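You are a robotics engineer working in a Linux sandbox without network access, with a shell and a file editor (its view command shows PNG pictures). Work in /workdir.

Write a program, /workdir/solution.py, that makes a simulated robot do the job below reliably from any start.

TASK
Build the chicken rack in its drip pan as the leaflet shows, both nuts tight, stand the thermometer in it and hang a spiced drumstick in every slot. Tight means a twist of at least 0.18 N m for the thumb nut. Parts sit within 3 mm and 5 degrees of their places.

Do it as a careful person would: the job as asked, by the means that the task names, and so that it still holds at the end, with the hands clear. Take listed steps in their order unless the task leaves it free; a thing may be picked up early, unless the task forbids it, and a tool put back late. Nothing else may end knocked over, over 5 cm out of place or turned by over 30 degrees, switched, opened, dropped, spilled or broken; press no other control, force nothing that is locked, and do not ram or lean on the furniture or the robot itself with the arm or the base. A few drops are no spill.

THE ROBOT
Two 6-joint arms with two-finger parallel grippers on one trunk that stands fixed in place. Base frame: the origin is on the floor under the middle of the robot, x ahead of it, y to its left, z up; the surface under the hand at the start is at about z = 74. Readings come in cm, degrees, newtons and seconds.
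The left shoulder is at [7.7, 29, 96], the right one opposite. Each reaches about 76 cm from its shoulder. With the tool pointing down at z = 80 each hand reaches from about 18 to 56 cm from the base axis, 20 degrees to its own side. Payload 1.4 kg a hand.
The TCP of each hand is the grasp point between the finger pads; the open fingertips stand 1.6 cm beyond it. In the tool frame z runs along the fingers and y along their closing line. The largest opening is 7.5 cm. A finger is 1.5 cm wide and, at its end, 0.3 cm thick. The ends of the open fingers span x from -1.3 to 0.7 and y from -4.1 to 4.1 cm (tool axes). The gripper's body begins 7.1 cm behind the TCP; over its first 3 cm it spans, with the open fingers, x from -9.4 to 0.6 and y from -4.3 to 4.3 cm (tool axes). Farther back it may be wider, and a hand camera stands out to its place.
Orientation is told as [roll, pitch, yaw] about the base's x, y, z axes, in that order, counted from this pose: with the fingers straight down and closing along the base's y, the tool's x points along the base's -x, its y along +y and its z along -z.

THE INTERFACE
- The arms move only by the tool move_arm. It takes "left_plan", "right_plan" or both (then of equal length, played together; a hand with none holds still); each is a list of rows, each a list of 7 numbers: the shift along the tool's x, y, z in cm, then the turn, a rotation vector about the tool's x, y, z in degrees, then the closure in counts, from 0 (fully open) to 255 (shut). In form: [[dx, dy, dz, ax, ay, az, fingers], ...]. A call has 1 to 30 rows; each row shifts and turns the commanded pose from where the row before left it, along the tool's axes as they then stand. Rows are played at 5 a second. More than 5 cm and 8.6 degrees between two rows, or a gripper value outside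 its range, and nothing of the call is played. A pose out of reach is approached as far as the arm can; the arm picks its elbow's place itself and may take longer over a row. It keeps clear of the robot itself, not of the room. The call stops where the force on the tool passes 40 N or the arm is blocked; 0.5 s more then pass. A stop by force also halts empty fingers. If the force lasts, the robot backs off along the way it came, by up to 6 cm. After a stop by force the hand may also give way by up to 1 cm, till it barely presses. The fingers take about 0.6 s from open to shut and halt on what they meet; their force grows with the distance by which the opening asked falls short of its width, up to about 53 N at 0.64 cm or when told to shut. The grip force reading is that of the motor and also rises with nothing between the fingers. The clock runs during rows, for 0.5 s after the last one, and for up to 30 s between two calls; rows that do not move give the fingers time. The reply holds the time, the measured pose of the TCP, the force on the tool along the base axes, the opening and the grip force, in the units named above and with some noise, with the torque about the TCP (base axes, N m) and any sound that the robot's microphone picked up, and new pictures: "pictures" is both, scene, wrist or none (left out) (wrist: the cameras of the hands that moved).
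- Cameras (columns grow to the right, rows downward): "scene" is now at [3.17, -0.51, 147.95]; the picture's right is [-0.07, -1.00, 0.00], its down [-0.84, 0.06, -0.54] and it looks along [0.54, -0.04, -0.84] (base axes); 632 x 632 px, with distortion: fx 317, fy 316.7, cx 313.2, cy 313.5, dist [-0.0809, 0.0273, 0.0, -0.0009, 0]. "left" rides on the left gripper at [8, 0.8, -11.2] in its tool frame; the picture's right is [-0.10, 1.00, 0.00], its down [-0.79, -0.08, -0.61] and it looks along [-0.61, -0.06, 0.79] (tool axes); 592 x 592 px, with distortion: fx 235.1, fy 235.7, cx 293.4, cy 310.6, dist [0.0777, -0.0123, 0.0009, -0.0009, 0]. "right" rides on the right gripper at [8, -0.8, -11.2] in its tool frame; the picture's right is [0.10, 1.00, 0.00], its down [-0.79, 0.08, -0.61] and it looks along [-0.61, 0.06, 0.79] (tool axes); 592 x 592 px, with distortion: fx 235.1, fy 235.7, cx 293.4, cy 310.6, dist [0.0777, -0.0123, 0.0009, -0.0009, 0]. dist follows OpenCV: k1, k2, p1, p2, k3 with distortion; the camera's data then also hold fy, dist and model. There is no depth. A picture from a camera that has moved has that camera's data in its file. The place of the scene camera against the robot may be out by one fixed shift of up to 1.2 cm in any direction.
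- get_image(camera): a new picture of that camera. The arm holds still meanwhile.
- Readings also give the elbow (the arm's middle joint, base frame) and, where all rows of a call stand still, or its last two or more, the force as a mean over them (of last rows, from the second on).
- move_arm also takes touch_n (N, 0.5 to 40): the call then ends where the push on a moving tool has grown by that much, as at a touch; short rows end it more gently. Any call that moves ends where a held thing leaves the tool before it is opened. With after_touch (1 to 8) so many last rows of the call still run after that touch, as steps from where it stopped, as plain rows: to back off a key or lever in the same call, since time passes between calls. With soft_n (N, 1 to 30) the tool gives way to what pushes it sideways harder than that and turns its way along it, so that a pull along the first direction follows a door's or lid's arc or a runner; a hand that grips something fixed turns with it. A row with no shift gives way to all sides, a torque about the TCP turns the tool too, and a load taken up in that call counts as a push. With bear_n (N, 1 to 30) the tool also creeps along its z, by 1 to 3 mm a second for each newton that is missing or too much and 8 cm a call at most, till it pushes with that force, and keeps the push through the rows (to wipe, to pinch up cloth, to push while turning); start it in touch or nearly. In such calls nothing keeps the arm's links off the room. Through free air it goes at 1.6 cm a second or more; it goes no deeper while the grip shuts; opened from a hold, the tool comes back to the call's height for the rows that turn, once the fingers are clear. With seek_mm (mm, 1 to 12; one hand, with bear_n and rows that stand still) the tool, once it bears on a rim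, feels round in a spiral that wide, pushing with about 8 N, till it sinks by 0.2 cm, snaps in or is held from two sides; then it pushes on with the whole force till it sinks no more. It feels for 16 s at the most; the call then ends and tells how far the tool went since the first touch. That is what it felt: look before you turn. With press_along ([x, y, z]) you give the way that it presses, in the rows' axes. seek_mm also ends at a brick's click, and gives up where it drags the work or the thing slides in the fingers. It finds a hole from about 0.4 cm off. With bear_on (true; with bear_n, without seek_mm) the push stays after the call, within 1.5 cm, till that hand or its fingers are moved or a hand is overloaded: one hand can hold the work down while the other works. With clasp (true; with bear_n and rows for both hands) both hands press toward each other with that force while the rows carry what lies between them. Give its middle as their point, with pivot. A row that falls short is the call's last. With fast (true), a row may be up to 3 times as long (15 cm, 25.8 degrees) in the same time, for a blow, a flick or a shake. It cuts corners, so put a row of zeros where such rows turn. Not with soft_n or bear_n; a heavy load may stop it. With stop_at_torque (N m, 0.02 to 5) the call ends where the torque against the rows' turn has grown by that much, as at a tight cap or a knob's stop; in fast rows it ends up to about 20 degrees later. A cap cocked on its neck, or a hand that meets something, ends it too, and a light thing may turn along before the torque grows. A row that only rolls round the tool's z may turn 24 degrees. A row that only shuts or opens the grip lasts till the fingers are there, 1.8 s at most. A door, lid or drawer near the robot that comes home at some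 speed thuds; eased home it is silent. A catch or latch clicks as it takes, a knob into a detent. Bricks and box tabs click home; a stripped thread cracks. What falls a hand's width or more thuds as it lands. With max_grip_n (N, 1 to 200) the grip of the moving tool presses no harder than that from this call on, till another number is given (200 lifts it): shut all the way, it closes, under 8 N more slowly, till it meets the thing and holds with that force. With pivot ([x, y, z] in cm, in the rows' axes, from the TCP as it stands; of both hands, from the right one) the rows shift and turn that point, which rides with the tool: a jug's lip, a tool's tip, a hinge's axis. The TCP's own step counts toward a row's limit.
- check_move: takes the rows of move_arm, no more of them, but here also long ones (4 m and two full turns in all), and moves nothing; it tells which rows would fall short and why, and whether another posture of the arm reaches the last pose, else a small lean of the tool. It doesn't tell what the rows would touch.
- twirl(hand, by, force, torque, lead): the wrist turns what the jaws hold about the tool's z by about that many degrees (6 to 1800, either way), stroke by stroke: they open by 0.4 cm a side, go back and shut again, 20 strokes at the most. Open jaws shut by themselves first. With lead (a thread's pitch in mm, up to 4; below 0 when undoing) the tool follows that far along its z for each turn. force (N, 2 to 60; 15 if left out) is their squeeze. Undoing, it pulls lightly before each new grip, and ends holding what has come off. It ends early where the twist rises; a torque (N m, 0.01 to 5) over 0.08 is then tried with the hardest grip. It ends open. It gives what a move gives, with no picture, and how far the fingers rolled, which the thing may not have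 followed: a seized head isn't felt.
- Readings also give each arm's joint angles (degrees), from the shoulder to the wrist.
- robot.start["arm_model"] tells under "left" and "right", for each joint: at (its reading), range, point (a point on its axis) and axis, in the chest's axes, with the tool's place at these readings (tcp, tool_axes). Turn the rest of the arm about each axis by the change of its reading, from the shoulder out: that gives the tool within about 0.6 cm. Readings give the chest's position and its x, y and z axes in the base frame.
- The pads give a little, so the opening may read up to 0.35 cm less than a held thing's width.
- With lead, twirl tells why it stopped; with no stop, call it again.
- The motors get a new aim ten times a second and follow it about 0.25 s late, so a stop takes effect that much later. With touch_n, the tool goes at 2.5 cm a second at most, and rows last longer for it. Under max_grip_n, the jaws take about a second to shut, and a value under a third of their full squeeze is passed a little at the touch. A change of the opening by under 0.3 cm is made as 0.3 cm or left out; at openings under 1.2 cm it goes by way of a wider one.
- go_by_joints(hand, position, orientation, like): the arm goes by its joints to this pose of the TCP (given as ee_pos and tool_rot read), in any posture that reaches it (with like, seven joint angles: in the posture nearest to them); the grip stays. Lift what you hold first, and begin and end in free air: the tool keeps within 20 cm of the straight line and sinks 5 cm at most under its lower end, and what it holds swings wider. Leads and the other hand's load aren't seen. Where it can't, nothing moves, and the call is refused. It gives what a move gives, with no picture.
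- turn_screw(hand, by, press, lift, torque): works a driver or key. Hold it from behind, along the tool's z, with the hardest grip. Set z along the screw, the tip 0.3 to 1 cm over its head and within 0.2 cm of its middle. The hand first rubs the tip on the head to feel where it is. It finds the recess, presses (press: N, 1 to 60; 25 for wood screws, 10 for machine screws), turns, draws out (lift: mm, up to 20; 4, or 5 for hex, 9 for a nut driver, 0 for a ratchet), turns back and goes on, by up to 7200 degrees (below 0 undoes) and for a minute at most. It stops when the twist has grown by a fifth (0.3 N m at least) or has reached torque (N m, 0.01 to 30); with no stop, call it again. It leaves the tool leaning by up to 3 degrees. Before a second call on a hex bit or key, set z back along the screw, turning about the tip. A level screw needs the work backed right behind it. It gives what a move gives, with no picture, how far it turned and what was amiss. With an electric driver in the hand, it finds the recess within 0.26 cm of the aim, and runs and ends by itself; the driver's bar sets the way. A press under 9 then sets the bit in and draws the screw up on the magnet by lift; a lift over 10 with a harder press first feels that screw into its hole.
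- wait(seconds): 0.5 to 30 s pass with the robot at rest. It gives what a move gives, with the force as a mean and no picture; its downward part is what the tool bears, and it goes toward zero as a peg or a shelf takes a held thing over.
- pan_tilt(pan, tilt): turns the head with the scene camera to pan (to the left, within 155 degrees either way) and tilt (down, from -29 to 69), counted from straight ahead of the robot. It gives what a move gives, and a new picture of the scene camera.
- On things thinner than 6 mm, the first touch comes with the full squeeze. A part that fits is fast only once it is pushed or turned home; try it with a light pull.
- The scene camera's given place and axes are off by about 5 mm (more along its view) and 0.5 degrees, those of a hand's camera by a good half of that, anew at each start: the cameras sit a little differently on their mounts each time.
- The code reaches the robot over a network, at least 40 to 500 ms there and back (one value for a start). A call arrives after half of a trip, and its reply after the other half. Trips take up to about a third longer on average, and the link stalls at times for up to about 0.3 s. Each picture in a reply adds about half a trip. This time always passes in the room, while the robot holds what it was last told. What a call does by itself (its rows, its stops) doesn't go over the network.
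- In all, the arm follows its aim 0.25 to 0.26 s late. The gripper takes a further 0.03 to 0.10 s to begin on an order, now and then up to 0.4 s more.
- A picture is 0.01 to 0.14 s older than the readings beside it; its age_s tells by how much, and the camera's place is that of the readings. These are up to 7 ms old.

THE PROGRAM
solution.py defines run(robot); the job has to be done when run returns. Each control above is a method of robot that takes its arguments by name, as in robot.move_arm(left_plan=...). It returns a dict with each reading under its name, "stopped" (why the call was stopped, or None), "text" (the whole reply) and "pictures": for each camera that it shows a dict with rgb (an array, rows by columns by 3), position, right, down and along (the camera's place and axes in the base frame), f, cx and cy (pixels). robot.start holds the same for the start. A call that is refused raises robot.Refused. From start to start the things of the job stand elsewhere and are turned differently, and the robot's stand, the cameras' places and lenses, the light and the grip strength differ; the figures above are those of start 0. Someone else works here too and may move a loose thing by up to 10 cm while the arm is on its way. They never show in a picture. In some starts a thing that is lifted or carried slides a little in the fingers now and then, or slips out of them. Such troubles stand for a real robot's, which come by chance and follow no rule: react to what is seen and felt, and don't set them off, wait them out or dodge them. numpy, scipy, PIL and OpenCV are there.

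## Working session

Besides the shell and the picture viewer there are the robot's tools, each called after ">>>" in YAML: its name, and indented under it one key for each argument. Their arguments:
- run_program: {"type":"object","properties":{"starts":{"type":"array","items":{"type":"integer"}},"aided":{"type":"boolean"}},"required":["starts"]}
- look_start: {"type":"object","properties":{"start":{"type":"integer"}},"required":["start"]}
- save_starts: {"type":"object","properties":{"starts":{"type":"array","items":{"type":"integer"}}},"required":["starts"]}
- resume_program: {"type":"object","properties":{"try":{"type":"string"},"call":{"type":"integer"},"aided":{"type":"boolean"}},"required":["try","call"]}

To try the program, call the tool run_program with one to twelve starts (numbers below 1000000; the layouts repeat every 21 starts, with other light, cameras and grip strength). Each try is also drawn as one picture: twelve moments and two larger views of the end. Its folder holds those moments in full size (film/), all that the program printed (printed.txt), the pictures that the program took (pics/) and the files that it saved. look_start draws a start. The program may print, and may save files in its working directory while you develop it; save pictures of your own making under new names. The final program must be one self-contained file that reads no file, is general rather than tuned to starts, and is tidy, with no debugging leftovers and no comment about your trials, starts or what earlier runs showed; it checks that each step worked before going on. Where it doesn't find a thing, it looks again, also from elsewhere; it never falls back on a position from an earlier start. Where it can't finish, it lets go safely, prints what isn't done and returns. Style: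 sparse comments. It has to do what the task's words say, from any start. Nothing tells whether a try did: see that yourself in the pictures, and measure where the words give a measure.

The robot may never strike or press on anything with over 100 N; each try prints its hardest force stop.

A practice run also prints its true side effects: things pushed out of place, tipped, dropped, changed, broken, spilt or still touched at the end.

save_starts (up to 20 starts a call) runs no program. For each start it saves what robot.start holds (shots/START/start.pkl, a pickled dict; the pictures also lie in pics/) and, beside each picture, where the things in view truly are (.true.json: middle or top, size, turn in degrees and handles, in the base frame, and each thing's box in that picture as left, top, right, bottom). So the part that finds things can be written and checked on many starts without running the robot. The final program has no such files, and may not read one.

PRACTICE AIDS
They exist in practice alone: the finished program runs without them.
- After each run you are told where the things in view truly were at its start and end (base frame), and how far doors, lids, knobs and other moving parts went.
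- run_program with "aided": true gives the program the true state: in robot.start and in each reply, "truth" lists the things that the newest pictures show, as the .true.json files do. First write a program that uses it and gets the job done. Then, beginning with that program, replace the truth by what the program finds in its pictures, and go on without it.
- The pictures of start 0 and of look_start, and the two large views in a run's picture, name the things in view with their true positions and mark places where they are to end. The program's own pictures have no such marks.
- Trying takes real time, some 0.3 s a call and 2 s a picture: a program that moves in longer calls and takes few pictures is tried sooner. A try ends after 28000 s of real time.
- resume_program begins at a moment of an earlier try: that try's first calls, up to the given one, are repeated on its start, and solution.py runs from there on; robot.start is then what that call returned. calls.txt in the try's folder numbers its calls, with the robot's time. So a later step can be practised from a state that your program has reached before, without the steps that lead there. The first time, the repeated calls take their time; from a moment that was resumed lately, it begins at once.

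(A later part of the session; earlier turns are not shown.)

```bash
cd /workdir; cat src/l_job.py
```

```text
# ---------------------------------------------------------------- the job

RAIL = FLOOR + SHOULDER
BOSS = 2.0
HANG = PLATE - 4.48
KNOB_OUT = 3.35
NUT_TRAVEL = 0.6
PITCH = 0.1
FREE_TURN = 0.88 * 360 * NUT_TRAVEL / PITCH
SNUG, ENOUGH, TIGHT = 0.1, 0.23, 0.33
PAN_RANGE = (35.0, 47.0)
FRAME = ('upright', 'brace', 'rail', 'nut')
TRIES = 7


def bridging(T, half, near, far):
    """The pose T with its near and far ends raised."""
    return T @ pose((near + far) / 2 * Z, Ry(math.degrees((near - far) / (2 * half))))


class Job(Carrier):
    turned = FREE_TURN
    retrying = 0
    trouble = None

    def in_pan(self, *point):
        return self.world.pose(self.pan) @ pose(point)

    def post(self, end):
        return max(self.world.all('upright'), key=lambda t: end * t.local[0, 3])

    def across(self, height, level):
        """The pose midway between the uprights, as they stand at that height."""
        near, far = (apply(self.world.pose(self.post(end)), height * Z) for end in (-1, 1))
        T = self.in_pan(0, 0, level)
        return pose(np.r_[(near + far)[:2] / 2, T[2, 3]], Rz(heading(far - near) - heading(T[:, 0])) @ T[:3, :3])

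    def watch(self, arm, points, *unlike):
        """Brings up the other hand for a second view; gives both cameras."""
        other = self.arms[arm.other]
        self.face(other, points, 16, 35, 15, [np.mean(points, 0) - self.world.camera(arm.hand)[0][:3, 3], *unlike])
        return [arm.hand, other.hand]

    def descent(self, tip):
        """The line along which a tip of the held thing goes down: that of the shoulder alone, if it is steep enough."""
        rates = self.hop.arm.rates(apply(self.hop.thing.local, tip))[:3, 1]
        return rates / rates[2] if angle(rates / rates[2], Z) < 17 else Z

    def level(self, T, tip):
        """Takes a tip of the held thing up or down to its height in that pose; it may touch."""
        arm, point = self.hop.arm, apply(self.hop.thing.local, tip)
        if self.descent(tip) is Z:
            arm.glide(self.aim(T), 0.25, 0 * Z, point)
        else:
            arm.dip(self.miss(T, tip)[2], point)

    def hover(self, entry, aside, cameras, within, tip):
        """Sets a tip of the held thing just over its place in the entry pose, or a little aside."""
        arm, thing, line = self.hop.arm, self.hop.thing, self.descent(tip)

        def place():
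            return shifted(entry(), aside + 0.45 * line)

        if self.miss(place(), tip)[2] > 0:
            arm.glide(self.aim(place()), point=apply(thing.local, tip))
        else:
            self.level(place(), tip)
        for k in range(3):
            before = self.pan.local
            self.confirm(cameras, self.pan, thing)
            say('  over', self.miss(place(), tip))  # DEV
            if k and norm(gap(before, self.pan.local)) > 0.5 and norm(self.miss(place(), tip)[:2]) > 0.6:
                self.world.unsettle(thing, 0.3)
                raise Trouble('the %s drags the pan along' % thing.kind)
            if arm.settle(self.aim(place()), apply(thing.local, tip), within, line) < 2.5:
                break

    def seat(self, entry, cameras, within, tip=(0, 0, 0), size=(0.25, 0.25, 0), swing=0):
        """Lowers a tip of the held thing into the opening that it meets at the entry pose, feeling about if need be."""
        arm, thing = self.hop.arm, self.hop.thing

        def height():
            return self.miss(entry(), tip)[2]

        for attempt in range(7):
            self.hover(entry, 0.06 * math.sqrt(attempt) * (Rz(137 * attempt) @ X) * np.sign(size), cameras, within, tip)
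            for k in range(2):
                if height() > -0.35:
                    self.level(shifted(entry(), -0.55 * Z), tip)
                    say('  down', self.miss(entry(), tip), arm.force, self.descent(tip))  # DEV
                if height() > -0.2 and not k and (swing or attempt % 2 or self.descent(tip) is Z or not size[0]):
                    here = self.aim(shifted(entry(), (height() - 0.05) * Z))
                    arm.stir(here, apply(thing.local, tip), size, 0.6 + 0.1 * attempt, swing)
                    say('  stir', self.miss(entry(), tip), arm.force)  # DEV
            if height() < -0.3:
                self.confirm(cameras, self.pan, thing)
                say('  seen', self.miss(entry(), tip))  # DEV
                if height() < -0.25 and norm(self.miss(entry(), tip)[:2]) < 0.45:
                    return
        raise Trouble('the %s did not go in' % thing.kind)

    def check(self, thing, goal, cameras, tips, within):
        """Makes sure that a thing sits in its place."""
        world = self.world
        self.jostle()
        world.loosen(thing, (0.08, 0.08, 0.15, 1, 0.7, 0.5))
        for _ in range(2):
            self.confirm(cameras, self.pan, thing)
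            say('  left', *[gap(goal(), world.pose(thing), tip)[:3] for tip in tips])  # DEV
            if all((abs(gap(goal(), world.pose(thing), tip)[:3]) < within).all() for tip in tips):
                thing.done = True
                return thing
            world.unsettle(thing, 0.15)
        raise Trouble('the %s does not sit right' % thing.kind)

    def leave(self, goal, cameras, tips):
        return self.check(self.let_go(self.pan), goal, cameras, tips, 0.3)

    def jostle(self):
        """Allows for the play of the uprights in their seats."""
        for t in self.world.all('upright'):
            if t.done:
                self.world.loosen(t, (0.04, 0.04, 0, 0.03, 0.03, 0.3))

    def shift_pan(self, goal):
        world, T = self.world, self.world.pose(self.pan)
        way = [between(T, goal, 0.5), goal]
        hop = cheapest(self.hops(self.pan, self.options(self.pan, [T, T], 1.6), self.options(self.pan, way, 1.0), way))
        if not hop:
            raise Trouble('there is no grip on the pan')
        self.take(hop)
        hop.arm.glide(self.aim(goal), 0.4, 2 * unit(gap(T, goal)[:3]))
        self.let_go()
        T = world.pose(self.pan)
        world.put(self.pan, pose((*T[:2, 3], TABLE), Rz(heading(T[:, 0]))), lying(0.4, 1.5))
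        self.confirm([hop.arm.hand], self.pan)

    def place_pan(self):
        """Slides the pan along the table, if that is needed to reach all of the rack."""
        T = self.world.pose(self.pan)
        if self.pan.done or PAN_RANGE[0] < T[0, 3] < PAN_RANGE[1]:
            return
        if self.hop:
            self.discard()
        way = max(np.clip(T[0, 3], PAN_RANGE[0] + 3, PAN_RANGE[1] - 3), self.on_top(12.5, 0)[0]) - T[0, 3]
        goals = [shifted(T, way * Rz(a) @ X) for a in range(-20, 21, 5)]
        self.shift_pan(max(goals, key=lambda goal: room_for(self.world, self.pan, goal)))
        self.pan.done = True

    def fit_upright(self, end):
        def goal():
            return self.in_pan(end * SPAN, 0, FLOOR)

        arm = self.bring('upright', lambda: from_above(goal()))
        cameras = self.watch(arm, apply(goal(), [(0, -4, 1), (0, 4, 1)]))
        self.confirm(cameras, self.pan, arm.load)
        self.seat(lambda: shifted(goal(), (SEAT - FLOOR) * Z), cameras, (0.07, 0.07, 0.25, 1, 1.5, 0.5))
        arm.glide(self.aim(goal()), 0.25, -Z)
        thing = self.leave(goal, cameras, [(0, -5, 0), (0, 5, 0), (0, 0, 8)])
        self.world.assume(thing, lambda T: [*T[:2, 2], T[2, 3] - FLOOR], [0.001, 0.001, 0.03])

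    def fit_brace(self):
        def goal(near=0.0, far=0.0):
            return bridging(self.across(CHEEK, FLOOR + FOOT + 0.6), 12.5, near, far)

        def way():
            """Its near end goes up to the near upright first; the raised far end then swings in."""
            slanted = [pose((x - 12.85, 0, 2), Rz(a) @ Ry(-13)) @ pose(12.85 * X) for x, a in ((1.8, 10), (0.13, 8), (0.13, 0))]
            return [goal() @ T for T in slanted + [pose(1.8 * Z), pose()]]

        arm = self.bring('brace', way)
        cameras = self.watch(arm, apply(goal(), [(-12, 0, 1), (-10, 0, 3)]), Z)
        for k in (1, 2) if self.miss(goal())[2] > 4 else ():
            self.confirm(cameras, self.pan, arm.load)
            arm.glide(self.aim(way()[k]))
            if k == 1:
                arm.settle(self.aim(way()[k]), arm.load.local[:3, 3], (0.1, 0.3, 0.25, 2, 1, 1))
            say('  in', self.miss(way()[k]), arm.force)  # DEV
        self.confirm(cameras, self.pan, arm.load)
        self.seat(lambda: goal(1, 2.1), cameras, (0.12, 0.07, 0.25, 2, 0.8, 0.7), -12.5 * X, (0, 0.3, 0))
        cameras = self.watch(arm, apply(goal(), [(12, 0, 1), (10, 0, 1)]), Z)
        self.hover(lambda: goal(0, 1), 0 * Z, cameras, (0.3, 0.15, 0.5, 2, 1.5, 1), 12.5 * X)
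        arm.glide(self.aim(goal(0.1, 0.3)), 0.25, 0 * Z)

        # Loose between the fingers and led from side to side, it drops into its cradles.
        with contextlib.suppress(Dropped):
            arm.jaws(arm.width + 0.5)
        for y in (0.6, -0.6, 0):
            for _ in range(2):
                with contextlib.suppress(Dropped):
                    arm.glide(self.aim(goal(0.2, 0.2) @ pose(y * Y)), 0.15, 0 * Z)
                    break
        brace = self.let_go(self.pan)
        self.world.put(brace, goal(), lying(0.1, 0.3), self.pan)
        for looker in (self.arms[arm.other], arm):
            self.face(looker, apply(goal(), np.outer([-11, -6, 0, 6, 11], X)), 20, 35, 25, [X, Z])
        views = [self.picture(hand) for hand in HANDS]
        self.world.match(views, [], [brace])
        self.world.choose(views, brace, [goal(near, far) for near in (0, 1) for far in (0, 1)])
        self.check(brace, goal, HANDS, [-12 * X, 12 * X], (0.6, 0.35, 0.4 + 0.1 * self.retrying))

    def fit_rail(self):
        def goal():
            return self.across(STUD_TOP, RAIL)

        def onto(end, near, far):
            T = bridging(goal(), SPAN, near, far)
            return shifted(T, (apply(self.world.pose(self.post(end)), STUD_TOP * Z) - apply(T, end * SPAN * X)) * [1, 1, 0])

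        arm, stud = self.bring('rail', lambda: from_above(goal())), STUD_TOP - SHOULDER
        cameras = self.watch(arm, apply(goal(), [(-SPAN, 0, 1), (-SPAN, 0, -2), (-12, 0, 4)]))
        self.confirm(cameras, self.pan, arm.load)
        self.seat(lambda: onto(-1, stud, stud + 1.3), cameras, (0.04, 0.04, 0.25, 2, 0.8, 0.4), -SPAN * X)
        cameras = self.watch(arm, apply(goal(), [(SPAN, 0, 1), (SPAN, 0, -2), (12, 0, 2.5)]))
        self.seat(lambda: onto(1, 0.3, stud), cameras, (0.04, 0.04, 0.25, 2, 0.6, 0.7), SPAN * X)
        arm.glide(self.aim(goal()), 0.25, -Z)
        self.leave(goal, cameras, [(x, y, 0) for x in (-SPAN, SPAN) for y in (-2, 2)])

    def rack_part(self, kind, point):
        return next((t for t in self.world.all(kind) if t.known and t.parent is self.pan and norm(t.local[:3, 3] - point) < 2), None)

    def feel_stud(self, entry, cameras):
        """Rests the held nut on the stud, beside its hole; gives its height there."""
        arm, nut = self.hop.arm, self.hop.thing
        self.hover(entry, 0.4 * Y, cameras, (0.15, 0.1, 0.3, 2, 2, 30), 0 * Z)
        for _ in range(2):
            self.level(shifted(entry(), 0.4 * Y - 0.55 * Z), 0 * Z)
        say('  felt', self.miss(entry()), arm.force)  # DEV
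        if self.miss(entry())[2] < -0.42:
            self.world.unsettle(nut, 0.3)
            raise Trouble('the nut does not meet its stud')
        self.world.unsettle(nut, 0.08)
        self.world.assume(nut, lambda T: gap(entry(), arm.tool @ T)[2:3], [0.05])
        self.confirm(cameras, self.pan, nut)
        say('  felt', self.miss(entry()), arm.force)  # DEV
        return self.miss(entry())[2]

    def fit_nut(self, end):
        def goal(height=0.0):
            return pose(apply(self.world.pose(self.post(end)), (SHOULDER + PLATE + height) * Z))

        nut = self.rack_part('nut', (end * SPAN, 0, RAIL + PLATE))
        if not nut or gap(goal(), self.world.pose(nut))[2] > NUT_TRAVEL + 0.3:
            arm = self.bring('nut', lambda: from_above(goal()))
            nut = arm.load
            cameras = self.watch(arm, apply(self.world.pose(nut), np.r_[1.5 * circle(6) + 0.7 * Z, [-0.5 * Z, -2.5 * Z]]))
            self.confirm(cameras, self.pan, nut)
            top = 1.08 + self.feel_stud(lambda: goal(1.15), cameras)
            first, last = sweep(arm, nut, goal()[:3, 3], inv(nut.local))
            swing = np.clip((first - last) / 2 - abs(wrap((first + last) / 2)), 5, 35)
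            self.seat(lambda: goal(top), cameras, (0.04, 0.04, 0.25, 2, 2, 30), size=(0.17, 0.17, 0), swing=swing)
            self.level(goal(top - 0.7), 0 * Z)
            say('  home', self.miss(goal(top)), arm.force)  # DEV
            self.turned = 0
            self.leave(lambda: goal(NUT_TRAVEL), cameras, [0 * Z, 2 * Z]).done = False
        self.tighten(nut, goal)

    def tighten(self, nut, goal):
        """Screws the nut down stroke by stroke, until the torque is well above what it was while it ran free."""
        world = self.world
        for elbow in (STRETCHED, STRETCHED - 4, 0):
            options = [(arm, grip.pose, *sweep(arm, nut, goal()[:3, 3], grip.pose, elbow))
                       for arm in self.arms.values() for grip in GRIPS['nut'] if grip.pose[2, 2] < -0.25]
            arm, grip, first, last = max(options, key=lambda o: min(o[2] - o[3], 200) * (150 - angle(o[1][:3, 2], -Z))
                                         - norm(o[0].tool[:3, 3] - goal()[:3, 3]))
            if first - last >= 24:
                break
        if first - last < 10:
            raise Trouble('the nut is out of reach')
        point, opening, lag = inv(grip)[:3, 3], 4.2, np.zeros(3)
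        say('TURN', arm.hand, first, last, angle(grip[:3, 2], -Z))  # DEV

        def tool(a):
            return pose(world.pose(nut)[:3, 3], Rz(a)) @ grip

        def now():
            return (first + last) / 2 + wrap(heading((arm.tool @ inv(grip))[:, 0]) - (first + last) / 2)

        def swing(to, rest=0, push=None, aside=0 * Z):
            a = now()
            rows = 3 + int(max(abs(to - a) / 14, abs(arm.solve(tool(to)) - arm.q)[:5].max() / 5))
            path = [shifted(tool(a + t * (to - a)), t * aside) for t in eased(rows)]
            arm.follow(arm.solve(np.array(path)), rest, push, point, fast=bool(abs(to - a) > 5 * rows))
            return a - now()

        def locate():
            world.loosen(nut, (0.02, 0.02, 0.05, 0, 0, 0))
            self.confirm([arm.hand, 'scene'], self.pan)
            stud = apply(inv(world.pose(self.pan)), goal()[:3, 3])
            world.assume(nut, lambda T: [*T[:2, 2], *(T[:2, 3] - stud[:2])], [0.005, 0.005, 0.03, 0.03])

        def take_hold(look):
            """Swings the open fingers back, allowing for how they fell short of the nut before, and shuts them."""
            for k in range(5):
                if k:
                    swing(first - 14)
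                swing(first, aside=lag)
                miss = gap(arm.tool, tool(first), point)[:3]
                lag[:] = np.clip(lag + 0.6 * miss, -0.4, 0.4)
                if look or k == 3:
                    locate()
                    look, miss = False, gap(arm.tool, tool(first), point)[:3]
                say('  back', miss, lag)  # DEV
                if norm(miss) < 0.25 + 0.05 * k:
                    arm.jaws(0, 200 if self.turned + first - last > FREE_TURN else 30)
                    if 2.4 < arm.width < 3.2:
                        return
                    arm.jaws(opening)
                    look = True
            nut.lost = True
            raise Trouble('the fingers missed the nut')

        def tight():
            return torques[-1] > TIGHT or sum(torque > ENOUGH for torque in torques[-9:]) > 4

        def screw():
            step = 8 if torques[-1] > SNUG else max(22, FREE_TURN - 1.5 * (first - last) - 100 - self.turned)
            step = max(swing(max(last, now() - step), 2, -Z), 4)
            self.turned += step
            nut.local = shifted(nut.local, -np.clip(gap(goal(), world.pose(nut))[2], 0, PITCH * step / 360) * Z)
            reading = arm.reply[arm.hand + '_ft_torque'][2]
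            if self.turned < FREE_TURN and reading < 2 * TIGHT:
                idle.append((now(), reading))
            else:
                torques.append(reading - np.median([r for _, r in sorted(idle, key=lambda i: abs(i[0] - now()))[:3]] or 0.05))
            say('  stroke %.0f at %.0f sum %.0f' % (step, now(), self.turned), 'h %.2f' % gap(goal(), world.pose(nut))[2], gap(tool(now()), arm.tool, point)[:5], arm.force, arm.reply[arm.hand + '_ft_torque'], arm.width, '%.2f' % torques[-1])  # DEV

        middle = (first + last) / 2
        away = unit(Z - tool(middle)[:3, 2])
        if arm.clearance(arm.solve(np.array([shifted(tool(a), BACK * away) for a in (first, middle, last)]))).min() < 2:
            self.park(self.arms[arm.other])
        arm.jaws(opening)
        arm.travel(arm.solve(shifted(tool(middle), BACK * away)))
        self.confirm([arm.hand], self.pan, nut)
        arm.glide(tool(middle))
        idle, torques, most = [], [0], max(self.turned, FREE_TURN) + 1200
        for stroke in itertools.count():
            take_hold(stroke % 4 == 0)
            while now() > last + 5 and not tight() and self.turned < most:
                screw()
            arm.closure = round(255 * (1 - opening / OPEN))
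            arm.follow([arm.q], 1, 0 * Z)
            if tight() or self.turned >= most:
                break
        say('TIGHT', '%.0f' % self.turned, '%.2f' % torques[-1], stroke)  # DEV
        arm.shift(BACK * unit(Z - arm.tool[:3, 2]))
        self.jostle()
        self.confirm([arm.hand], self.pan, nut)
        if not tight() or gap(goal(), world.pose(nut))[2] > 0.25:
            raise Trouble('the nut is not tight')
        nut.done = True

    def fit_thermometer(self):
        def goal(height=0.0):
            return pose(apply(self.world.pose(self.world.one('rail')), BOSS * Z) + (height - 2.95) * Z)

        arm = self.bring('thermometer', lambda: [goal(9.5), goal(4.5), goal()])
        cameras = self.watch(arm, apply(goal(), [3 * Z, 7 * Z]))
        self.confirm(cameras, self.pan, arm.load)
        if self.miss(goal())[2] > 6:
            self.seat(lambda: goal(7.1), cameras, (0.06, 0.06, 0.25, 2, 2, 30), -4.15 * Z)
        for height in (5, 3, 1.5, 0):
            arm.glide(self.aim(goal(height)), 0.4, 0 * Z)
            say('  down', self.miss(goal()), arm.force)  # DEV
        self.leave(goal, cameras, [3.5 * Z])

    def hang_drumstick(self, side, x):
        def goal(out=KNOB_OUT, height=0.0):
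            T = self.world.pose(self.world.one('rail'))
            return pose(apply(T, (x, side * out, 0)) + (HANG + height) * Z, Rz(heading(T[:, 0]) + 90))

        neck, unsure = 3.6 * Z, self.retrying
        for _ in range(3):
            arm = self.bring('drumstick', lambda: [goal(out, 0.9) for out in (7.5, 5, KNOB_OUT)])
            world, thing, cameras, taken = self.world, arm.load, [arm.hand], arm.load.local
            self.confirm(cameras, self.pan, thing)
            unsure += norm(gap(taken, thing.local, neck)[:3]) > 0.3
            if not self.slid(taken):
                break
        if unsure:
            cameras = self.watch(arm, apply(world.pose(thing), [KNOB * Z, 0 * Z, -4 * Z]))
            world.unsettle(thing, 0.3)
            self.confirm(cameras[::-1], self.pan, thing)
        for _ in range(2):
            if norm(self.miss(goal(5.8, 0.9), neck) / np.repeat([1, 12], 3)) > 0.8:
                arm.glide(self.aim(goal(5.8, 0.9)))
                self.confirm(cameras, self.pan, thing)
        arm.settle(self.aim(goal(5.8, 0.9)), apply(thing.local, neck), (0.1, 0.3, 0.15, 4, 4, 5))
        arm.glide(self.aim(goal(height=0.9)), 0.5, 0 * Z)
        say('  in', self.miss(goal(), neck), arm.force)  # DEV
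        for _ in range(2):
            miss = self.miss(goal(), KNOB * Z)[:3] * [0, 1, 0]
            if 0.15 < norm(miss) < 0.7:
                arm.glide(self.aim(goal(KNOB_OUT + 0.8, 0.9)), 0.5, 0 * Z)
                arm.glide(self.aim(shifted(goal(height=0.9), -0.7 * miss)), 0.5, 0 * Z)
                say('  in', self.miss(goal(), neck), arm.force)  # DEV
        if (abs(self.miss(goal(), KNOB * Z)[:2]) > (0.6, 0.28 + 0.05 * self.retrying)).any():
            raise Trouble('the drumstick did not go into its slot')
        self.level(goal(height=0.2), neck)
        off = self.miss(goal(), KNOB * Z)[:3] * [0, 1, 0]
        self.let_go(self.pan)
        world.put(thing, shifted(goal(), off), np.zeros(6), self.pan)
        world.loosen(thing, (0.1, 0.2, 0.1, 2, 2, 0), about=apply(goal(), KNOB * Z))
        for _ in range(2):
            self.confirm(cameras, self.pan, thing)
            say('  hung', gap(goal(), world.pose(thing), KNOB * Z), off)  # DEV
            if (abs(gap(goal(), world.pose(thing), KNOB * Z)[:3]) < (0.5, 0.35 + 0.3 * self.retrying, 0.5)).all():
                thing.done = True
                return
            cameras = self.watch(arm, apply(goal(), [KNOB * Z, 0 * Z, -4 * Z]))
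            world.unsettle(thing, 0.2)
        raise Trouble('the drumstick does not hang right')

    def steps(self):
        """The leaflet's steps: their names, the part and where it ends in the pan, and what does it."""
        ends = {1: 'far', -1: 'near'}
        for end in (1, -1):
            yield 'the %s upright' % ends[end], 'upright', (end * SPAN, 0, FLOOR), functools.partial(self.fit_upright, end)
        yield 'the brace', 'brace', (0, 0, FLOOR + FOOT + 0.6), self.fit_brace
        yield 'the rail', 'rail', (0, 0, RAIL), self.fit_rail
        for end in (-1, 1):
            yield 'the %s nut' % ends[end], 'nut', (end * SPAN, 0, RAIL + PLATE), functools.partial(self.fit_nut, end)
        yield 'the thermometer', 'thermometer', (0, 0, RAIL + BOSS - 2.95), self.fit_thermometer
        for n, (side, x) in enumerate(itertools.product((-1, 1), SLOTS[::-1]), 1):
            yield 'drumstick %d' % n, 'drumstick', (x, side * KNOB_OUT, RAIL + HANG), functools.partial(self.hang_drumstick, side, x)

    def open_steps(self):
        parts = [(name, self.rack_part(kind, point), action) for name, kind, point, action in self.steps()]
        steps = {name: action for name, part, action in parts if not (part and part.done)}
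        if self.home is not None and 'the thermometer' not in steps:
            return {'putting back the block': self.put_back, **steps}
        return steps

    def attempt(self, action):
        try:
            action()
            return True
        except (Trouble, self.robot.Refused, ValueError, IndexError) as trouble:
            self.trouble = trouble
            say('TROUBLE', trouble, [f.name + str(f.lineno) for f in traceback.extract_tb(trouble.__traceback__)[1:] if f.name[-1] != '2'])  # DEV
            return False

    def work(self):
        for hand in HANDS:
            self.world.see_fingers(self.world.view(hand, self.robot.start['pictures'][hand]))
        if any(self.attempt(self.survey) for _ in range(3)):
            for thing in self.world.things:
                if thing.kind in GRIPS and not thing.known:
                    self.attempt(functools.partial(self.seek, thing))
            self.build()

    def build(self):
        """Works through the steps; one that keeps failing is left out, unless the rack does not stand without it."""
        tries = collections.Counter()
        while True:
            steps = [step for step in self.open_steps().items() if tries[step[0]] < TRIES or step[0].endswith(FRAME)]
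            if not steps or tries[steps[0][0]] == TRIES:
                break
            name, action = steps[0]
            self.retrying, tries[name] = tries[name], tries[name] + 1
            say('STEP', name, self.arms['right'].reply['time'], self.arms['left'].reply['time']); checkpoint(self, name)  # DEV
            if self.attempt(self.place_pan) and self.attempt(action):
                for arm in self.arms.values():
                    arm.mishaps.clear()
            else:
                any(self.attempt(lambda: self.recover(isinstance(self.trouble, Dropped), self.retrying % 2)) for _ in range(2))
        if self.hop:
            self.attempt(self.discard)
        for arm in self.arms.values():
            self.attempt(functools.partial(self.park, arm))
```

```bash
cd /workdir; cat src/j_look.py src/k_carry.py
```

```text
# ---------------------------------------------------------------- looking

PARK = np.array([-50, -10, 100, 70, 90, 0.0])
LIKELY = {'table': 0.1, 'block': 0.25, 'nut': 0.4, 'thermometer': 0.5}
LARGE = ('leaflet', 'board', 'drumstick', 'pan', 'rail', 'brace', 'upright')
SMALL = ('block', 'thermometer', 'nut')
APART = {'board': 20, 'nut': 2.5, 'drumstick': 3}


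class Observer:
    def __init__(self, robot):
        self.robot = robot
        self.world = World(robot.start)
        self.arms = {h: Arm(robot, self.world, h) for h in HANDS}
        self.pan = self.world.one('pan')
        self.views = collections.deque(maxlen=5)

    def picture(self, camera):
        self.views.append(self.world.view(camera, self.robot.get_image(camera=camera)['pictures'][camera]))
        return self.views[-1]

    def look(self, cameras, *things):
        return self.world.follow([self.picture(camera) for camera in cameras], things)

    def confirm(self, cameras, *things):
        for _ in range(2):
            seen = self.look(cameras, *things)
            missing = [t for t in things if seen.get(t, 1) < SEEN]
            if not missing:
                return
        for t in missing:
            t.lost = True
        raise Trouble('the %s is not where it was' % missing[0].kind)

    def park(self, arm):
        if norm((arm.q - PARK) * LEVER) > 5:
            arm.travel(PARK)

    def free_arm(self, point):
        return min(self.arms.values(), key=lambda arm: norm(point - shoulder(arm.hand)) + 99 * bool(arm.load))

    def face(self, arm, points, near, far, lowest=35, unlike=()):
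        """Brings a hand's camera to where it sees the points, if possible not along the given directions."""
        world, rng, n = self.world, self.world.rng, 6000
        points = np.reshape(points, (-1, 3))
        A = Rz(rng.uniform(0, 360, n)) @ Ry(rng.uniform(90 + lowest, 175, n)) @ Rz(rng.uniform(0, 360, n))
        distance, aside = rng.uniform(near, far, n), rng.uniform(-25, 25, n)
        eyes = points.mean(0) - distance[:, None] * A[:, :, 2]
        T = np.tile(np.eye(4), (n, 1, 1))
        T[:, :3, :3] = A @ Rx(aside) @ Ry(rng.uniform(5, 25, n))
        T[:, :3, 3] = eyes - T[:, :3, :3] @ world.mount[arm.hand][:3, 3]
        Q = arm.solve(T)
        cost = 2 * distance / near + strain(Q) + np.linalg.norm((Q - arm.q) * LEVER, axis=1) / 60 + abs(aside) / 80
        cost += sum(2.5 * (A[:, :, 2] @ unit(way)) ** 2 for way in unlike)
        best = [i for i in np.argsort(cost) if spare(Q[i]).min() > 2][:400]
        options = []
        for i in np.array(best)[arm.clearance(Q[best], load=arm.load, apart=4.5) > 2.5][:90] if best else ():
            there = copy.copy(world)
            there.q = {**world.q, arm.hand: Q[i] - world.joint_error(arm.hand, Q[i])}
            lost = there.hidden(arm.hand, eyes[i], points + 2.2 * unit(eyes[i] - points))
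            lost |= there.behind_robot(arm.hand, eyes[i], points)
            seen = apply(inv(T[i] @ world.mount[arm.hand]), points)
            options.append((cost[i] + 8 * (lost | (abs(seen[:, :2]).max(1) > 1.05 * seen[:, 2])).mean(), i))
        if options:
            arm.travel(Q[min(options)[1]])
        elif far < 60:
            self.face(arm, points, near + 5, far + 20, min(lowest, 20), unlike)
        else:
            raise Trouble('there is no place to look from')

    def accept(self, things, found, least):
        """Gives the best poses that were found to things of one kind that are still missing."""
        world, kind, balls = self.world, things[0].kind, things[0].shape.balls

        def apart(other, T):
            M = inv(world.pose(other)) @ T
            return norm(M[:3, 3]) > APART.get(kind, 4) and (other.shape.distance(apply(M, balls[:, :3])) > balls[:, 3] - 0.8).all()

        for score, T in found:
            thing = next((t for t in things if not t.known), None)
            if thing and score > least and all(apart(t, T) for t in world.all(kind) if t.known):
                flat = min(angle(T[2, :3], rest[2, :3]) for rest in KINDS[kind][2]) < 0.1
                if kind in ('pan', 'block'):
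                    T = max((T @ pose(R=Rz(a)) for a in range(0, 360, KINDS[kind][1])), key=lambda U: U[:, 0] @ thing.local[:, 0])
                world.put(thing, T, lying(1.0, 4) if flat else np.repeat([0.7, 5], 3))

    def scan(self, views, kinds, centre=(55, 0), radius=65):
        for things in map(self.world.all, kinds):
            if not all(t.known for t in things):
                missing = next(t for t in things if not t.known)
                self.accept(things, find(self.world, views, missing, centre, radius, count=6 + len(things)), LIKELY.get(missing.kind, 0.45))

    def tour(self, arm, points):
        """Looks at these points of the table from close by, and forgets what does not show there."""
        shares = collections.defaultdict(list)
        for point in points:
            self.face(arm, self.on_top(*point), 28, 45, 45)
            for thing, share in self.look([arm.hand]).items():
                shares[thing].append(share)
        for thing in shares:
            if thing.kind in GRIPS and self.free_arm(thing.local[:3, 3]) is arm:
                thing.known &= bool(max(shares[thing]) > 0.25)

    def survey(self):
        world, left, right = self.world, *self.arms.values()
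        for arm in self.arms.values():
            arm.travel(np.r_[min(arm.q[0], 25), PARK[1:]])
            self.park(arm)
        for t in world.things:
            t.known = False
        view = world.view('scene', self.robot.pan_tilt(pan=-4, tilt=60)['pictures']['scene'])
        self.scan([view], LARGE[:4], radius=40)
        if not self.pan.known:
            raise Trouble('the pan is not in sight')
        self.scan([view], ['table'], self.pan.local[:3, 3] + 14 * X, 13)
        self.scan([view], LARGE[4:])
        world.see(view, search=False)
        self.tour(left, ((20, 42), (25, 30), (18, 0)))
        self.park(left)
        self.views.append(view)
        self.scan(self.views, LARGE)
        self.tour(right, ((15, -5), (10, -38), (28, -42), (42, -35)))
        self.scan(self.views, LARGE + SMALL)
        world.see(self.views[-1], search=False)

    def on_top(self, x, y):
        """A point over the table, counted from the middle of its near edge."""
        return self.world.one('table').local[:3, 3] + [x - TABLE_HALF[0], y, 2]

    def inspect(self, thing):
        """Looks at a thing closely from two sides; tells whether it is there."""
        world, along = self.world, []
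        for _ in range(2):
            middle = apply(world.pose(thing), thing.shape.middle)
            arm = self.free_arm(middle)
            self.face(arm, middle, 18 + 0.5 * thing.shape.extent, 40, 40, along)
            along = [middle - world.camera(arm.hand)[0][:3, 3]]
            if self.look([arm.hand], *[self.pan] * (thing.parent is self.pan), thing).get(thing, 0) < SEEN + 0.1:
                return False
        return True

    def overlook(self, centre, height):
        """Pictures of a part of the table from several sides, with the hand kept above a given height."""
        arm, along = self.free_arm(centre), []
        if not self.arms[arm.other].load:
            self.park(self.arms[arm.other])
        if arm.tool[2, 3] < TABLE + height + 5:
            self.park(arm)
        try:
            arm.floor = TABLE + height - 1
            for _ in range(3):
                self.face(arm, centre + np.r_[9 * circle(7), 3 * circle(3)], 26, 42, 45, along)
                self.look([arm.hand])
                along = [centre - self.world.camera(arm.hand)[0][:3, 3]]
            self.park(arm)
        finally:
            arm.floor = 0
        self.look(['scene'])
        return list(self.views)[-4:]

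    def seek(self, thing):
        """Looks for a thing about where it was last, and then all over the table."""
        world = self.world
        if thing.known and thing.parent is self.pan:
            world.unsettle(thing, 0.15)
            if self.inspect(thing):
                thing.lost = False
                return
        last = world.pose(thing)[:3, 3] * [1, 1, 0] + (TABLE + 2) * Z if thing.known else self.on_top(20, -40)
        everywhere = sorted((self.on_top(x, y) for x in (12, 36) for y in (-38, -13, 13, 38)), key=lambda p: norm(p - last))
        places = [(last, 15)] * thing.known + [(p, 21) for p in everywhere]
        for arm in self.arms.values():
            if not arm.load:
                self.park(arm)
        thing.known = thing.lost = thing.done = False
        for centre, radius in places:
            views = self.overlook(centre, thing.shape.high[2])
            for guess in find(world, views, thing, centre, radius, True)[:3]:
                self.accept([thing], [guess], 0.22 if centre is last else 0.3)
                if thing.known and self.inspect(thing):
                    return
                thing.known = False
        raise Trouble('the %s cannot be found' % thing.kind)


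# ---------------------------------------------------------------- taking and putting down

LIFT = 3.5
STALK = {'drumstick': SHANK, 'thermometer': -3}
SQUEEZE = {'drumstick': 18, 'thermometer': 30, 'nut': 30, 'pan': 40}
Hop = collections.namedtuple('Hop', 'cost thing arm grip take give way')


def cheapest(hops):
    return min(hops, key=lambda hop: hop.cost, default=None)


def from_above(T):
    return [shifted(T, LIFT * Z), T]


class Carrier(Observer):
    hop = home = None

    def options(self, thing, way, slack, keys=None):
        grips = GRIPS[thing.kind]
        return {(arm, i): reach for arm in self.arms.values() for i, reach in reaches(
            arm, thing, way, slack, {i: g for i, g in enumerate(grips) if keys is None or (arm, i) in keys}).items()}

    def pickups(self, thing):
        """The ways to take a thing; the stalk of a far one may be met askew, as the closing fingers turn it."""
        T = self.world.pose(thing)
        found = (self.options(thing, from_above(T), 1.6) or self.options(thing, from_above(T), 0.9)
                 or self.options(thing, from_above(shifted(T, 0.8 * (thing.parent is self.pan) * Z)), 1.2))
        if thing.kind in STALK and len(found) < 8:
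            point = STALK[thing.kind] * Z
            keys = {(arm, i) for arm in self.arms.values() for i, grip in enumerate(GRIPS[thing.kind])
                    if norm(apply(grip.pose, PAD) - point) < 0.5}
            for skew in (15, -15, 30, -30, 45, -45):
                turned = pose(apply(T, point), Rz(skew) @ T[:3, :3]) @ pose(-point)
                for key, reach in self.options(thing, from_above(turned), 1.6 + abs(skew) / 15, keys).items():
                    reach = reach._replace(cost=reach.cost + abs(skew) / 25, spin=inv(T) @ turned @ reach.spin)
                    found[key] = min(reach, found.get(key, reach), key=lambda r: r.cost)
        return found

    @staticmethod
    def hops(thing, starts, ends, way):
        grips = GRIPS[thing.kind]
        return [Hop(take.cost + ends[arm, i].cost + grips[i].cost, thing, arm, grips[i], take, ends[arm, i], way)
                for (arm, i), take in starts.items() if (arm, i) in ends]

    def detour(self, thing, starts, ends):
        """A hop to a free place; if possible, one from which the next hop reaches the end."""
        T = self.world.pose(thing)
        rests = KINDS[thing.kind][2]
        rests = [rests[0], max(rests, key=lambda rest: rest[2, :3] @ T[2, :3])]
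        found, good = [], 0
        for place in itertools.islice(resting_places(self.world, thing, rests), 150 * bool(starts)):
            way = from_above(place)
            onward = cheapest(self.hops(thing, self.options(thing, way, 1.6, ends), ends, way))
            hop = (onward or not found) and cheapest(self.hops(thing, starts, self.options(thing, way, 1.0, starts), way))
            if hop:
                cost = max(hop.cost, onward.cost) + 0.5 * onward.cost if onward else 99
                found.append(hop._replace(cost=cost + 1 + norm(gap(T, place)[:3]) / 40))
                good += bool(onward)
            if good == 8:
                break
        return found

    def make_way(self, thing):
        """Hops that set the block aside for a while, if it is the block that keeps the hand from a thing."""
        block = self.world.one('block')
        if thing is block or not block.known:
            return []
        block.known = False
        hindered = bool(self.pickups(thing))
        block.known = True
        if not hindered:
            return []
        if self.home is None:
            self.home = self.world.pose(block)
        starts, T = self.pickups(block), self.world.pose(thing)
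        return [hop._replace(cost=hop.cost - min(norm(gap(T, hop.way[-1])[:3]), 32) / 3)
                for hop in self.detour(block, starts, starts)]

    def put_back(self):
        self.bring('block', lambda: from_above(self.home))
        self.set_down()
        if norm(gap(self.home, self.world.pose(self.world.one('block'))) / np.repeat([2, 15], 3)) > 1:
            raise Trouble('the block is not back in its place')
        self.home = None

    def plan(self, things, way):
        """The best first hop toward the end of the way, for any one of the things."""
        ends = self.options(things[0], way, 1.0)
        if not ends:
            raise Trouble('the place of the %s is out of reach' % things[0].kind)
        starts = {t: self.pickups(t) for t in things}
        hops = [hop for t in things for hop in self.hops(t, starts[t], ends, way)]
        for t in sorted(things, key=lambda t: -len(starts[t])):
            if not hops or cheapest(hops).cost > 9:
                hops += self.detour(t, starts[t], ends)
        hops = hops or self.make_way(things[0])
        if not hops:
            raise Trouble('there is no grip on the %s' % things[0].kind)
        return cheapest(hops)

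    def replan(self, way, swing=np.eye(4)):
        """The hop along that way with the grip as it is now, if there is one."""
        hop = self.hop
        grips = {0: hop.grip._replace(pose=inv(swing @ hop.thing.local))}
        give = (reaches(hop.arm, hop.thing, way, 1.0, grips) or reaches(hop.arm, hop.thing, way, 2.2, grips)).get(0)
        if give:
            self.world.respin(hop.thing, inv(give.spin))
            self.hop = hop._replace(give=give, way=way)
        return give

    def slid(self, before):
        return norm(gap(before, self.hop.thing.local) / np.repeat([1, 12], 3)) > 0.6

    def aim(self, T):
        return T @ inv(self.hop.thing.local)

    def miss(self, T, tip=(0, 0, 0)):
        return gap(T, self.world.pose(self.hop.thing), tip)

    def take(self, hop):
        world, arm, thing = self.world, hop.arm, hop.thing

        def target(back):
            return shifted(world.pose(thing) @ hop.take.spin @ hop.grip.pose, back * hop.take.away)

        self.park(self.arms[arm.other])
        arm.jaws(hop.take.opening)
        arm.travel(arm.solve(target(BACK)))
        self.confirm([arm.hand], thing)
        arm.glide(target(2.2))
        self.confirm([arm.hand], thing)
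        arm.settle(target(2.2), PAD, (0.25, 0.25, 0.4, 2, 2, 2))
        arm.glide(target(0))
        self.confirm([arm.hand], thing)
        arm.settle(target(0), PAD, (0.12, 0.12, 0.12, 1, 1, 1))
        if norm(gap(target(0), arm.tool, PAD)[:3]) > 0.7:
            raise Trouble('the hand does not get to the %s' % thing.kind)
        arm.jaws(0, SQUEEZE.get(thing.kind, 200))
        if not -0.55 < arm.width - hop.grip.width < 0.3 + (thing.kind == 'drumstick'):
            thing.lost = True
            arm.jaws(hop.take.opening)
            raise Trouble('the fingers missed the %s' % thing.kind)
        skew = min(angle(hop.take.spin[:3, 2], Z), 50) / 8 * (thing.kind in STALK)
        world.hand_over(thing, arm.hand)
        world.respin(thing, hop.take.spin @ inv(hop.give.spin))
        world.loosen(thing, np.array([0.04, 0.15, 0.04, 1, 0.5, 1]) * (1 + skew), arm.tool[:3, :3], apply(arm.tool, PAD))
        middle = apply(hop.give.spin @ hop.grip.pose, PAD)
        world.assume(thing, lambda T: apply(T, middle)[1:2], [0.04])
        arm.expect(MASS[thing.kind])
        self.hop = hop

    def let_go(self, parent=None):
        hop, arm = self.hop, self.hop.arm
        arm.press(0 * Z)
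        self.world.hand_over(hop.thing, parent)
        self.hop = None
        arm.jaws(max(hop.give.opening, arm.width + 0.9))
        arm.shift(BACK * hop.give.away)
        return hop.thing

    def set_down(self, swing=np.eye(4)):
        world, arm, thing, (above, place) = self.world, self.hop.arm, self.hop.thing, self.hop.way
        arm.travel(arm.solve(self.aim(above) @ inv(swing)))
        planned = swing @ thing.local
        self.look([arm.hand], thing)
        if self.slid(planned) and not self.replan(self.hop.way):
            thing.local = planned
        arm.glide(self.aim(shifted(place, 0.4 * Z)))
        arm.dip(self.miss(place)[2] + 0.15, thing.local[:3, 3])
        self.let_go()
        world.put(thing, shifted(place, gap(place, thing.local)[:3] * [1, 1, 0]), lying(0.3, 3))
        self.confirm([arm.hand], thing)

    def draw_near(self):
        """Slides a thing that is only held askew to where it can be taken well."""
        world, arm, thing = self.world, self.hop.arm, self.hop.thing
        T = world.pose(thing)
        ways = [-8 * Rz(a) @ X for a in sorted(range(-40, 41, 10), key=abs)]
        way = max(ways, key=lambda way: min(1.5, room_for(world, thing, shifted(T, way))))
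        with contextlib.suppress(Dropped):
            arm.glide(shifted(arm.tool, way + 0.2 * Z), push=0 * Z)
        self.let_go()
        self.seek(thing)

    def discard(self):
        """Sets down what is in the hand at any free place; if need be, it swings level between the fingers as it lands."""
        thing = self.hop.thing
        here, rests = self.world.pose(thing), KINDS[thing.kind][2]
        places = [T for some in (rests[:1], rests) for T in sorted(
            itertools.islice(resting_places(self.world, thing, some), 100), key=lambda T: norm(gap(here, T)[:3]))]
        for lean, T in itertools.product((0, 20, -20, 40, -40, 60, -60), places):
            swing = pose(PAD, Ry(lean)) @ pose(-PAD)
            if self.replan([shifted(T, (LIFT + thing.shape.extent * abs(swing[0, 2])) * Z), T], swing):
                return self.set_down(swing)
        raise Trouble('there is no place for the %s' % thing.kind)

    def candidates(self, kind, goal):
        """The loose things for a place: one that is in it already, else those on its side of the pan, else all."""
        world = self.world
        loose = [t for t in world.all(kind) if not t.done]
        if not any(t.known for t in loose):
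            self.seek(loose[0])
        loose, across = [t for t in loose if t.known], inv(world.pose(self.pan))[1]
        return ([t for t in loose if norm(gap(world.pose(t), goal)[:3]) < 3]
                or [t for t in loose if (across @ goal)[3] * np.sign(across @ world.pose(t))[3] > 2] or loose)

    def bring(self, kind, way):
        """Brings a loose thing of that kind to the start of a way, changing the grip on the table where needed."""
        for _ in range(6):
            if self.hop and not (self.hop.thing.kind == kind and self.replan(way())):
                self.discard()
            if not self.hop:
                stations = way()
                hop = self.plan(self.candidates(kind, stations[-1]), stations)
                self.take(hop)
                if kind == 'drumstick' and angle(hop.take.spin[:3, 2], Z) > 20:
                    self.draw_near()
                    continue
                hop.arm.shift((LIFT if norm(self.miss(stations[-1])[:3]) > 3 else 1.5) * Z)
                taken = hop.thing.local
                self.confirm([hop.arm.hand], hop.thing)
                if self.slid(taken) and not self.replan(hop.way):
                    continue
                if hop.way is not stations:
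                    self.set_down()
                    continue
            arm = self.hop.arm
            if norm(self.miss(way()[-2]) / np.repeat([1, 8], 3)) > 2.8:
                arm.travel(arm.solve(self.aim(way()[0])))
            return arm
        raise Trouble('no grip on the %s leads to its place' % kind)

    def withdraw(self, arm):
        """Takes the hand out of a tight spot."""
        if arm.load:
            way = self.hop.way
            distances = [norm(self.miss(T)[:3]) for T in way]
            if min(distances) < 3:
                for T in way[:max(1, np.argmin(distances))][::-1]:
                    arm.glide(self.aim(T), push=0 * Z)
        elif arm.clearance([arm.q])[0] < 1.5:
            if arm.closure == 255:
                arm.jaws(arm.width + 1.2)
            goals = np.array([shifted(arm.tool, 3 * unit(share * Z - (1 - share) * arm.tool[:3, 2])) for share in (0, 0.5, 1)])
            Q = arm.solve(goals)
            arm.glide(goals[np.argmax(arm.clearance(Q) + np.minimum(spare(Q).min(1), 0))], push=0 * Z)

    def recover(self, dropped, afresh):
        """After trouble: frees the hands, and finds what has fallen or been moved."""
        world = self.world
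        if self.hop:
            arm, thing, width = self.hop.arm, self.hop.thing, self.hop.grip.width
            with contextlib.suppress(Dropped):
                arm.play([], 2)
            empty = arm.width < min(width - 0.6, 0.25) or width < 0.6 and (dropped or thing.lost)
            if empty or arm.closure < 255 or thing is self.pan:
                placed = thing is not self.pan and norm(gap(world.pose(self.pan), world.pose(thing))[:2] / (16, 8)) < 1
                world.hand_over(thing, self.pan if placed else None)
                thing.lost, self.hop = True, None
        for arm in self.arms.values():
            arm.mishaps.append(arm.q)
            with contextlib.suppress(Trouble):
                self.withdraw(arm)
        if self.hop and self.hop.thing.lost:
            thing, thing.lost = self.hop.thing, False
            afresh |= world.follow([self.picture(self.hop.arm.hand)], [thing], [0.5, 1, 1.5, 2] * 6).get(thing, 1) < SEEN + 0.1
        for thing in world.things:
            if thing.lost:
                self.seek(thing)
        if self.hop and afresh:
            self.discard()
```

```bash
cd /workdir; v/lg 034_start44 94 165 170
```

```text
 94 see rl 0.03 0.08 | pa 0.86 0.01/0.0 | up 0.91 0.03/0.2 [-0.01 0.06 -0.]
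 94 left [0. -0.01 0.03] [-0.04 -0.01 -0.01] [-0.01 0.02 0.01]
 94 STEP the brace 204.0 185.0
 94 PLAN brace 1s left w 1.2 2.8 at [39. 46. 76.] q [-28. 30. 124. 4. 86. -11.] to [43. -6. 78.] q [46. 57. 69. 38. 106. 42.] cost 1.3 1.3 5.0
 99 see l 0.15 | br 1.00 0.04/0.1 [0.01 -0.09 -0.02]
 101 see l 0.08 | br 1.00 0.01/0.0 [-0. -0.09 -0.02]
 103 see l 0.01 | br 1.00 0.00/0.0 [-0.01 -0.09 -0.02]
 104 jaws (0, 200) 1.13 58.8
 106 see l 0.04 | br 0.85 0.01/0.2 [-0.06 -0.12 0.04]
 111 see lr 0.10 0.07 | pa 0.87 0.03/0.0 | br 0.88 0.12/0.5 [0.01 0.06 0.02]
 113 in [0.09 0.05 -0.19 0.09 -0.06 -0.06] [0.9 0.8 -1.2]
 115 see lr 0.10 0.06 | pa 0.78 0.03/0.0 | br 0.88 0.04/0.3 [0.01 0.02 -0.02]
 116 in [0.05 0.02 -0.04 0.14 0.02 0.13] [-1.1 1.6 -0.9]
 118 see lr 0.09 0.07 | pa 0.80 0.02/0.0 | br 0.70 0.03/0.2 [0.06 0.08 0.01]
 121 see lr 0.11 0.08 | pa 0.87 0.02/0.0 | br 0.65 0.02/0.1 [0.08 0.03 -0.05]
 121 over [0.03 -0.04 0.1 0.16 0.21 0.33]
 122 down [0.07 -0.04 -0.25 -0.14 -0.13 -0.] [1.9 -0.3 1.7] [0. 0. 1.]
 123 down [0.07 -0.04 -0.28 -0.15 -0.14 0.02] [0.1 -0.2 1.4] [0. 0. 1.]
 126 see lr 0.09 0.08 | pa 0.82 0.01/0.0 | br 0.77 0.06/0.6 [0.05 0.05 -0.12]
 126 over [0. 0.03 0.14 0.1 0.76 -0.11]
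 127 down [-0.04 0.11 -0.1 0. 0.45 -0.03] [-0.1 0.6 1.1] [0. 0. 1.]
 128 stir [0.05 0.23 -0.54 0.63 -0.2 0.09] [-1.1 2.1 0.6]
 130 see lr 0.08 0.10 | pa 0.83 0.00/0.0 | br 0.77 0.15/1.4 [-0.01 -0. -0.12]
 130 seen [-0.06 0.33 -0.1 0.72 1.2 -0.09]
 133 see lr 0.07 0.07 | pa 0.84 0.01/0.0 | br 0.86 0.06/0.4 [0.11 0.06 -0.11]
 133 over [0.06 0.02 -0.02 0.26 0.4 0.14]
 134 down [0.06 -0.04 -0.56 -0.24 -0.18 -0.18] [-0.1 0.7 -0.4] [0. 0. 1.]
 136 see lr 0.11 0.06 | pa 0.85 0.00/0.0 | br 0.90 0.04/0.2 [0.01 0.07 -0.06]
 136 seen [-0.03 0.02 -0.68 -0.19 -0.32 -0.24]
 140 see lr 0.04 0.04 | pa 0.85 0.01/0.0 | br 0.66 0.11/2.3 [0.12 0.01 -0.17]
 140 over [0.05 -0.02 0.46 -0.16 -2.22 0.31]
 142 settle [0.05 -0.02 0.46] [0.04 -0.19 0.29] [0.03 -0.17 0.29]
 155 choose [0.5 0.29 0.28 0.77]
 157 see lr 0.01 0.01 | pa 0.80 0.02/0.0 | br 0.80 0.04/1.0 [0.02 0.34 0.51]
 157 left [0.06 0.27 1.2] [0.06 0.25 1.22]
 159 see lr 0.03 0.02 | pa 0.82 0.01/0.0 | br 0.81 0.02/0.9 [0.02 0.35 0.52]
 159 left [0.06 0.28 1.2] [0.06 0.27 1.24]
 159 TROUBLE the brace does not sit right ['fit_brace2383', 'check2297']
 159 STEP the brace 323.3 330.7
 159 PLAN brace 1s right w 1.2 2.8 at [43. -6. 78.] q [37. 35. 110. 9. 108. 36.] to [43. -6. 77.] q [38. 37. 109. 9. 109. 35.] cost 0.9 1.1 4.0
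 165 see r 0.05 | br 0.54 0.50/0.3 [-0. -0.15 0.48]
```

```bash
cd /workdir; sed -n 136,160p runs/034_start44/calls.txt | cut -c1-220; ls runs/034_start44/pics | sed -n 55,90p | tr '\n' ' '; cat v/show.py | head -40
```

```text
136 289.6 s get_image
137 293.0 s move_arm
138 294.7 s move_arm
139 295.0 s get_image
140 295.4 s get_image
141 299.4 s move_arm
142 301.4 s move_arm
143 303.9 s move_arm
144 306.4 s move_arm
145 309.7 s move_arm
146 312.7 s move_arm
147 315.5 s move_arm
148 316.5 s move_arm
149 317.7 s move_arm
150 320.6 s move_arm
151 323.3 s move_arm
152 327.0 s move_arm
153 330.7 s move_arm
154 331.0 s get_image
155 331.5 s get_image
156 332.7 s get_image
157 333.2 s get_image
158 334.4 s get_image
159 334.9 s get_image
160 340.9 s move_arm
090_right.json 090_right.png 094_right.json 094_right.png 103_right.json 103_right.png 104_left.json 104_left.png 106_right.json 106_right.png 107_left.json 107_left.png 112_right.json 112_right.png 113_left.json 113_left.png 118_right.json 118_right.png 119_left.json 119_left.png 126_left.json 126_left.png 128_left.json 128_left.png 130_left.json 130_left.png 133_left.json 133_left.png 138_left.json 138_left.png 139_right.json 139_right.png 143_left.json 143_left.png 144_right.json 144_right.png # show.py run size call[:kind[:half]] ... : overlays of the logged world on logged pictures
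exec(open('/workdir/v/lib.py').read())
def world_at(r):
    w=World(pickle.load(open('/workdir/shots/0/start.pkl','rb'))); (cam,p),=r['pictures'].items()
    things,w.x,rd=r['world'][:3]; w.q,w.side,w.width,w.head=rd
    for t,(k,par,loc) in zip(w.things,things): t.known,t.local,t.parent=k,loc,w.things[par] if isinstance(par,int) else par
    v=View(cam,p); v.readings=rd
    if len(r['world'])>3: w.mount=r['world'][3]
    return w,v
if __name__=='__main__':
    want=[a.split(':') for a in sys.argv[3:]]; size=int(sys.argv[2]); R={}; ims=[]
    for n,kw,r in load_log(sys.argv[1],lambda n:str(n) in [a[0] for a in want]):
        for p in (r.get('pictures') or {}).values(): R[p['n']]=r
    for a in want:
        w,v=world_at(R[int(a[0])]); box=None
        if len(a)>1 and a[1]:
            k=a[1].split(','); t=(w.held('left') or w.held('right')) if k[0]=='h' else k[0] if k[0] in HANDS else w.all(k[0].rstrip('0123456789'))[int(k[0][-1]) if k[0][-1].isdigit() else 0]
            box=(*v.project(apply(inv(w.camera(v.camera)[0])@w.pose(t),[float(x) for x in k[1:]] or (0,0,0))),int(a[2]) if len(a)>2 else 100)
        ims.append(overlay(w,v,size,box,w.things if len(a)>3 else ()))
    sheet(ims,max(1,min(len(ims),1500//size)))
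```

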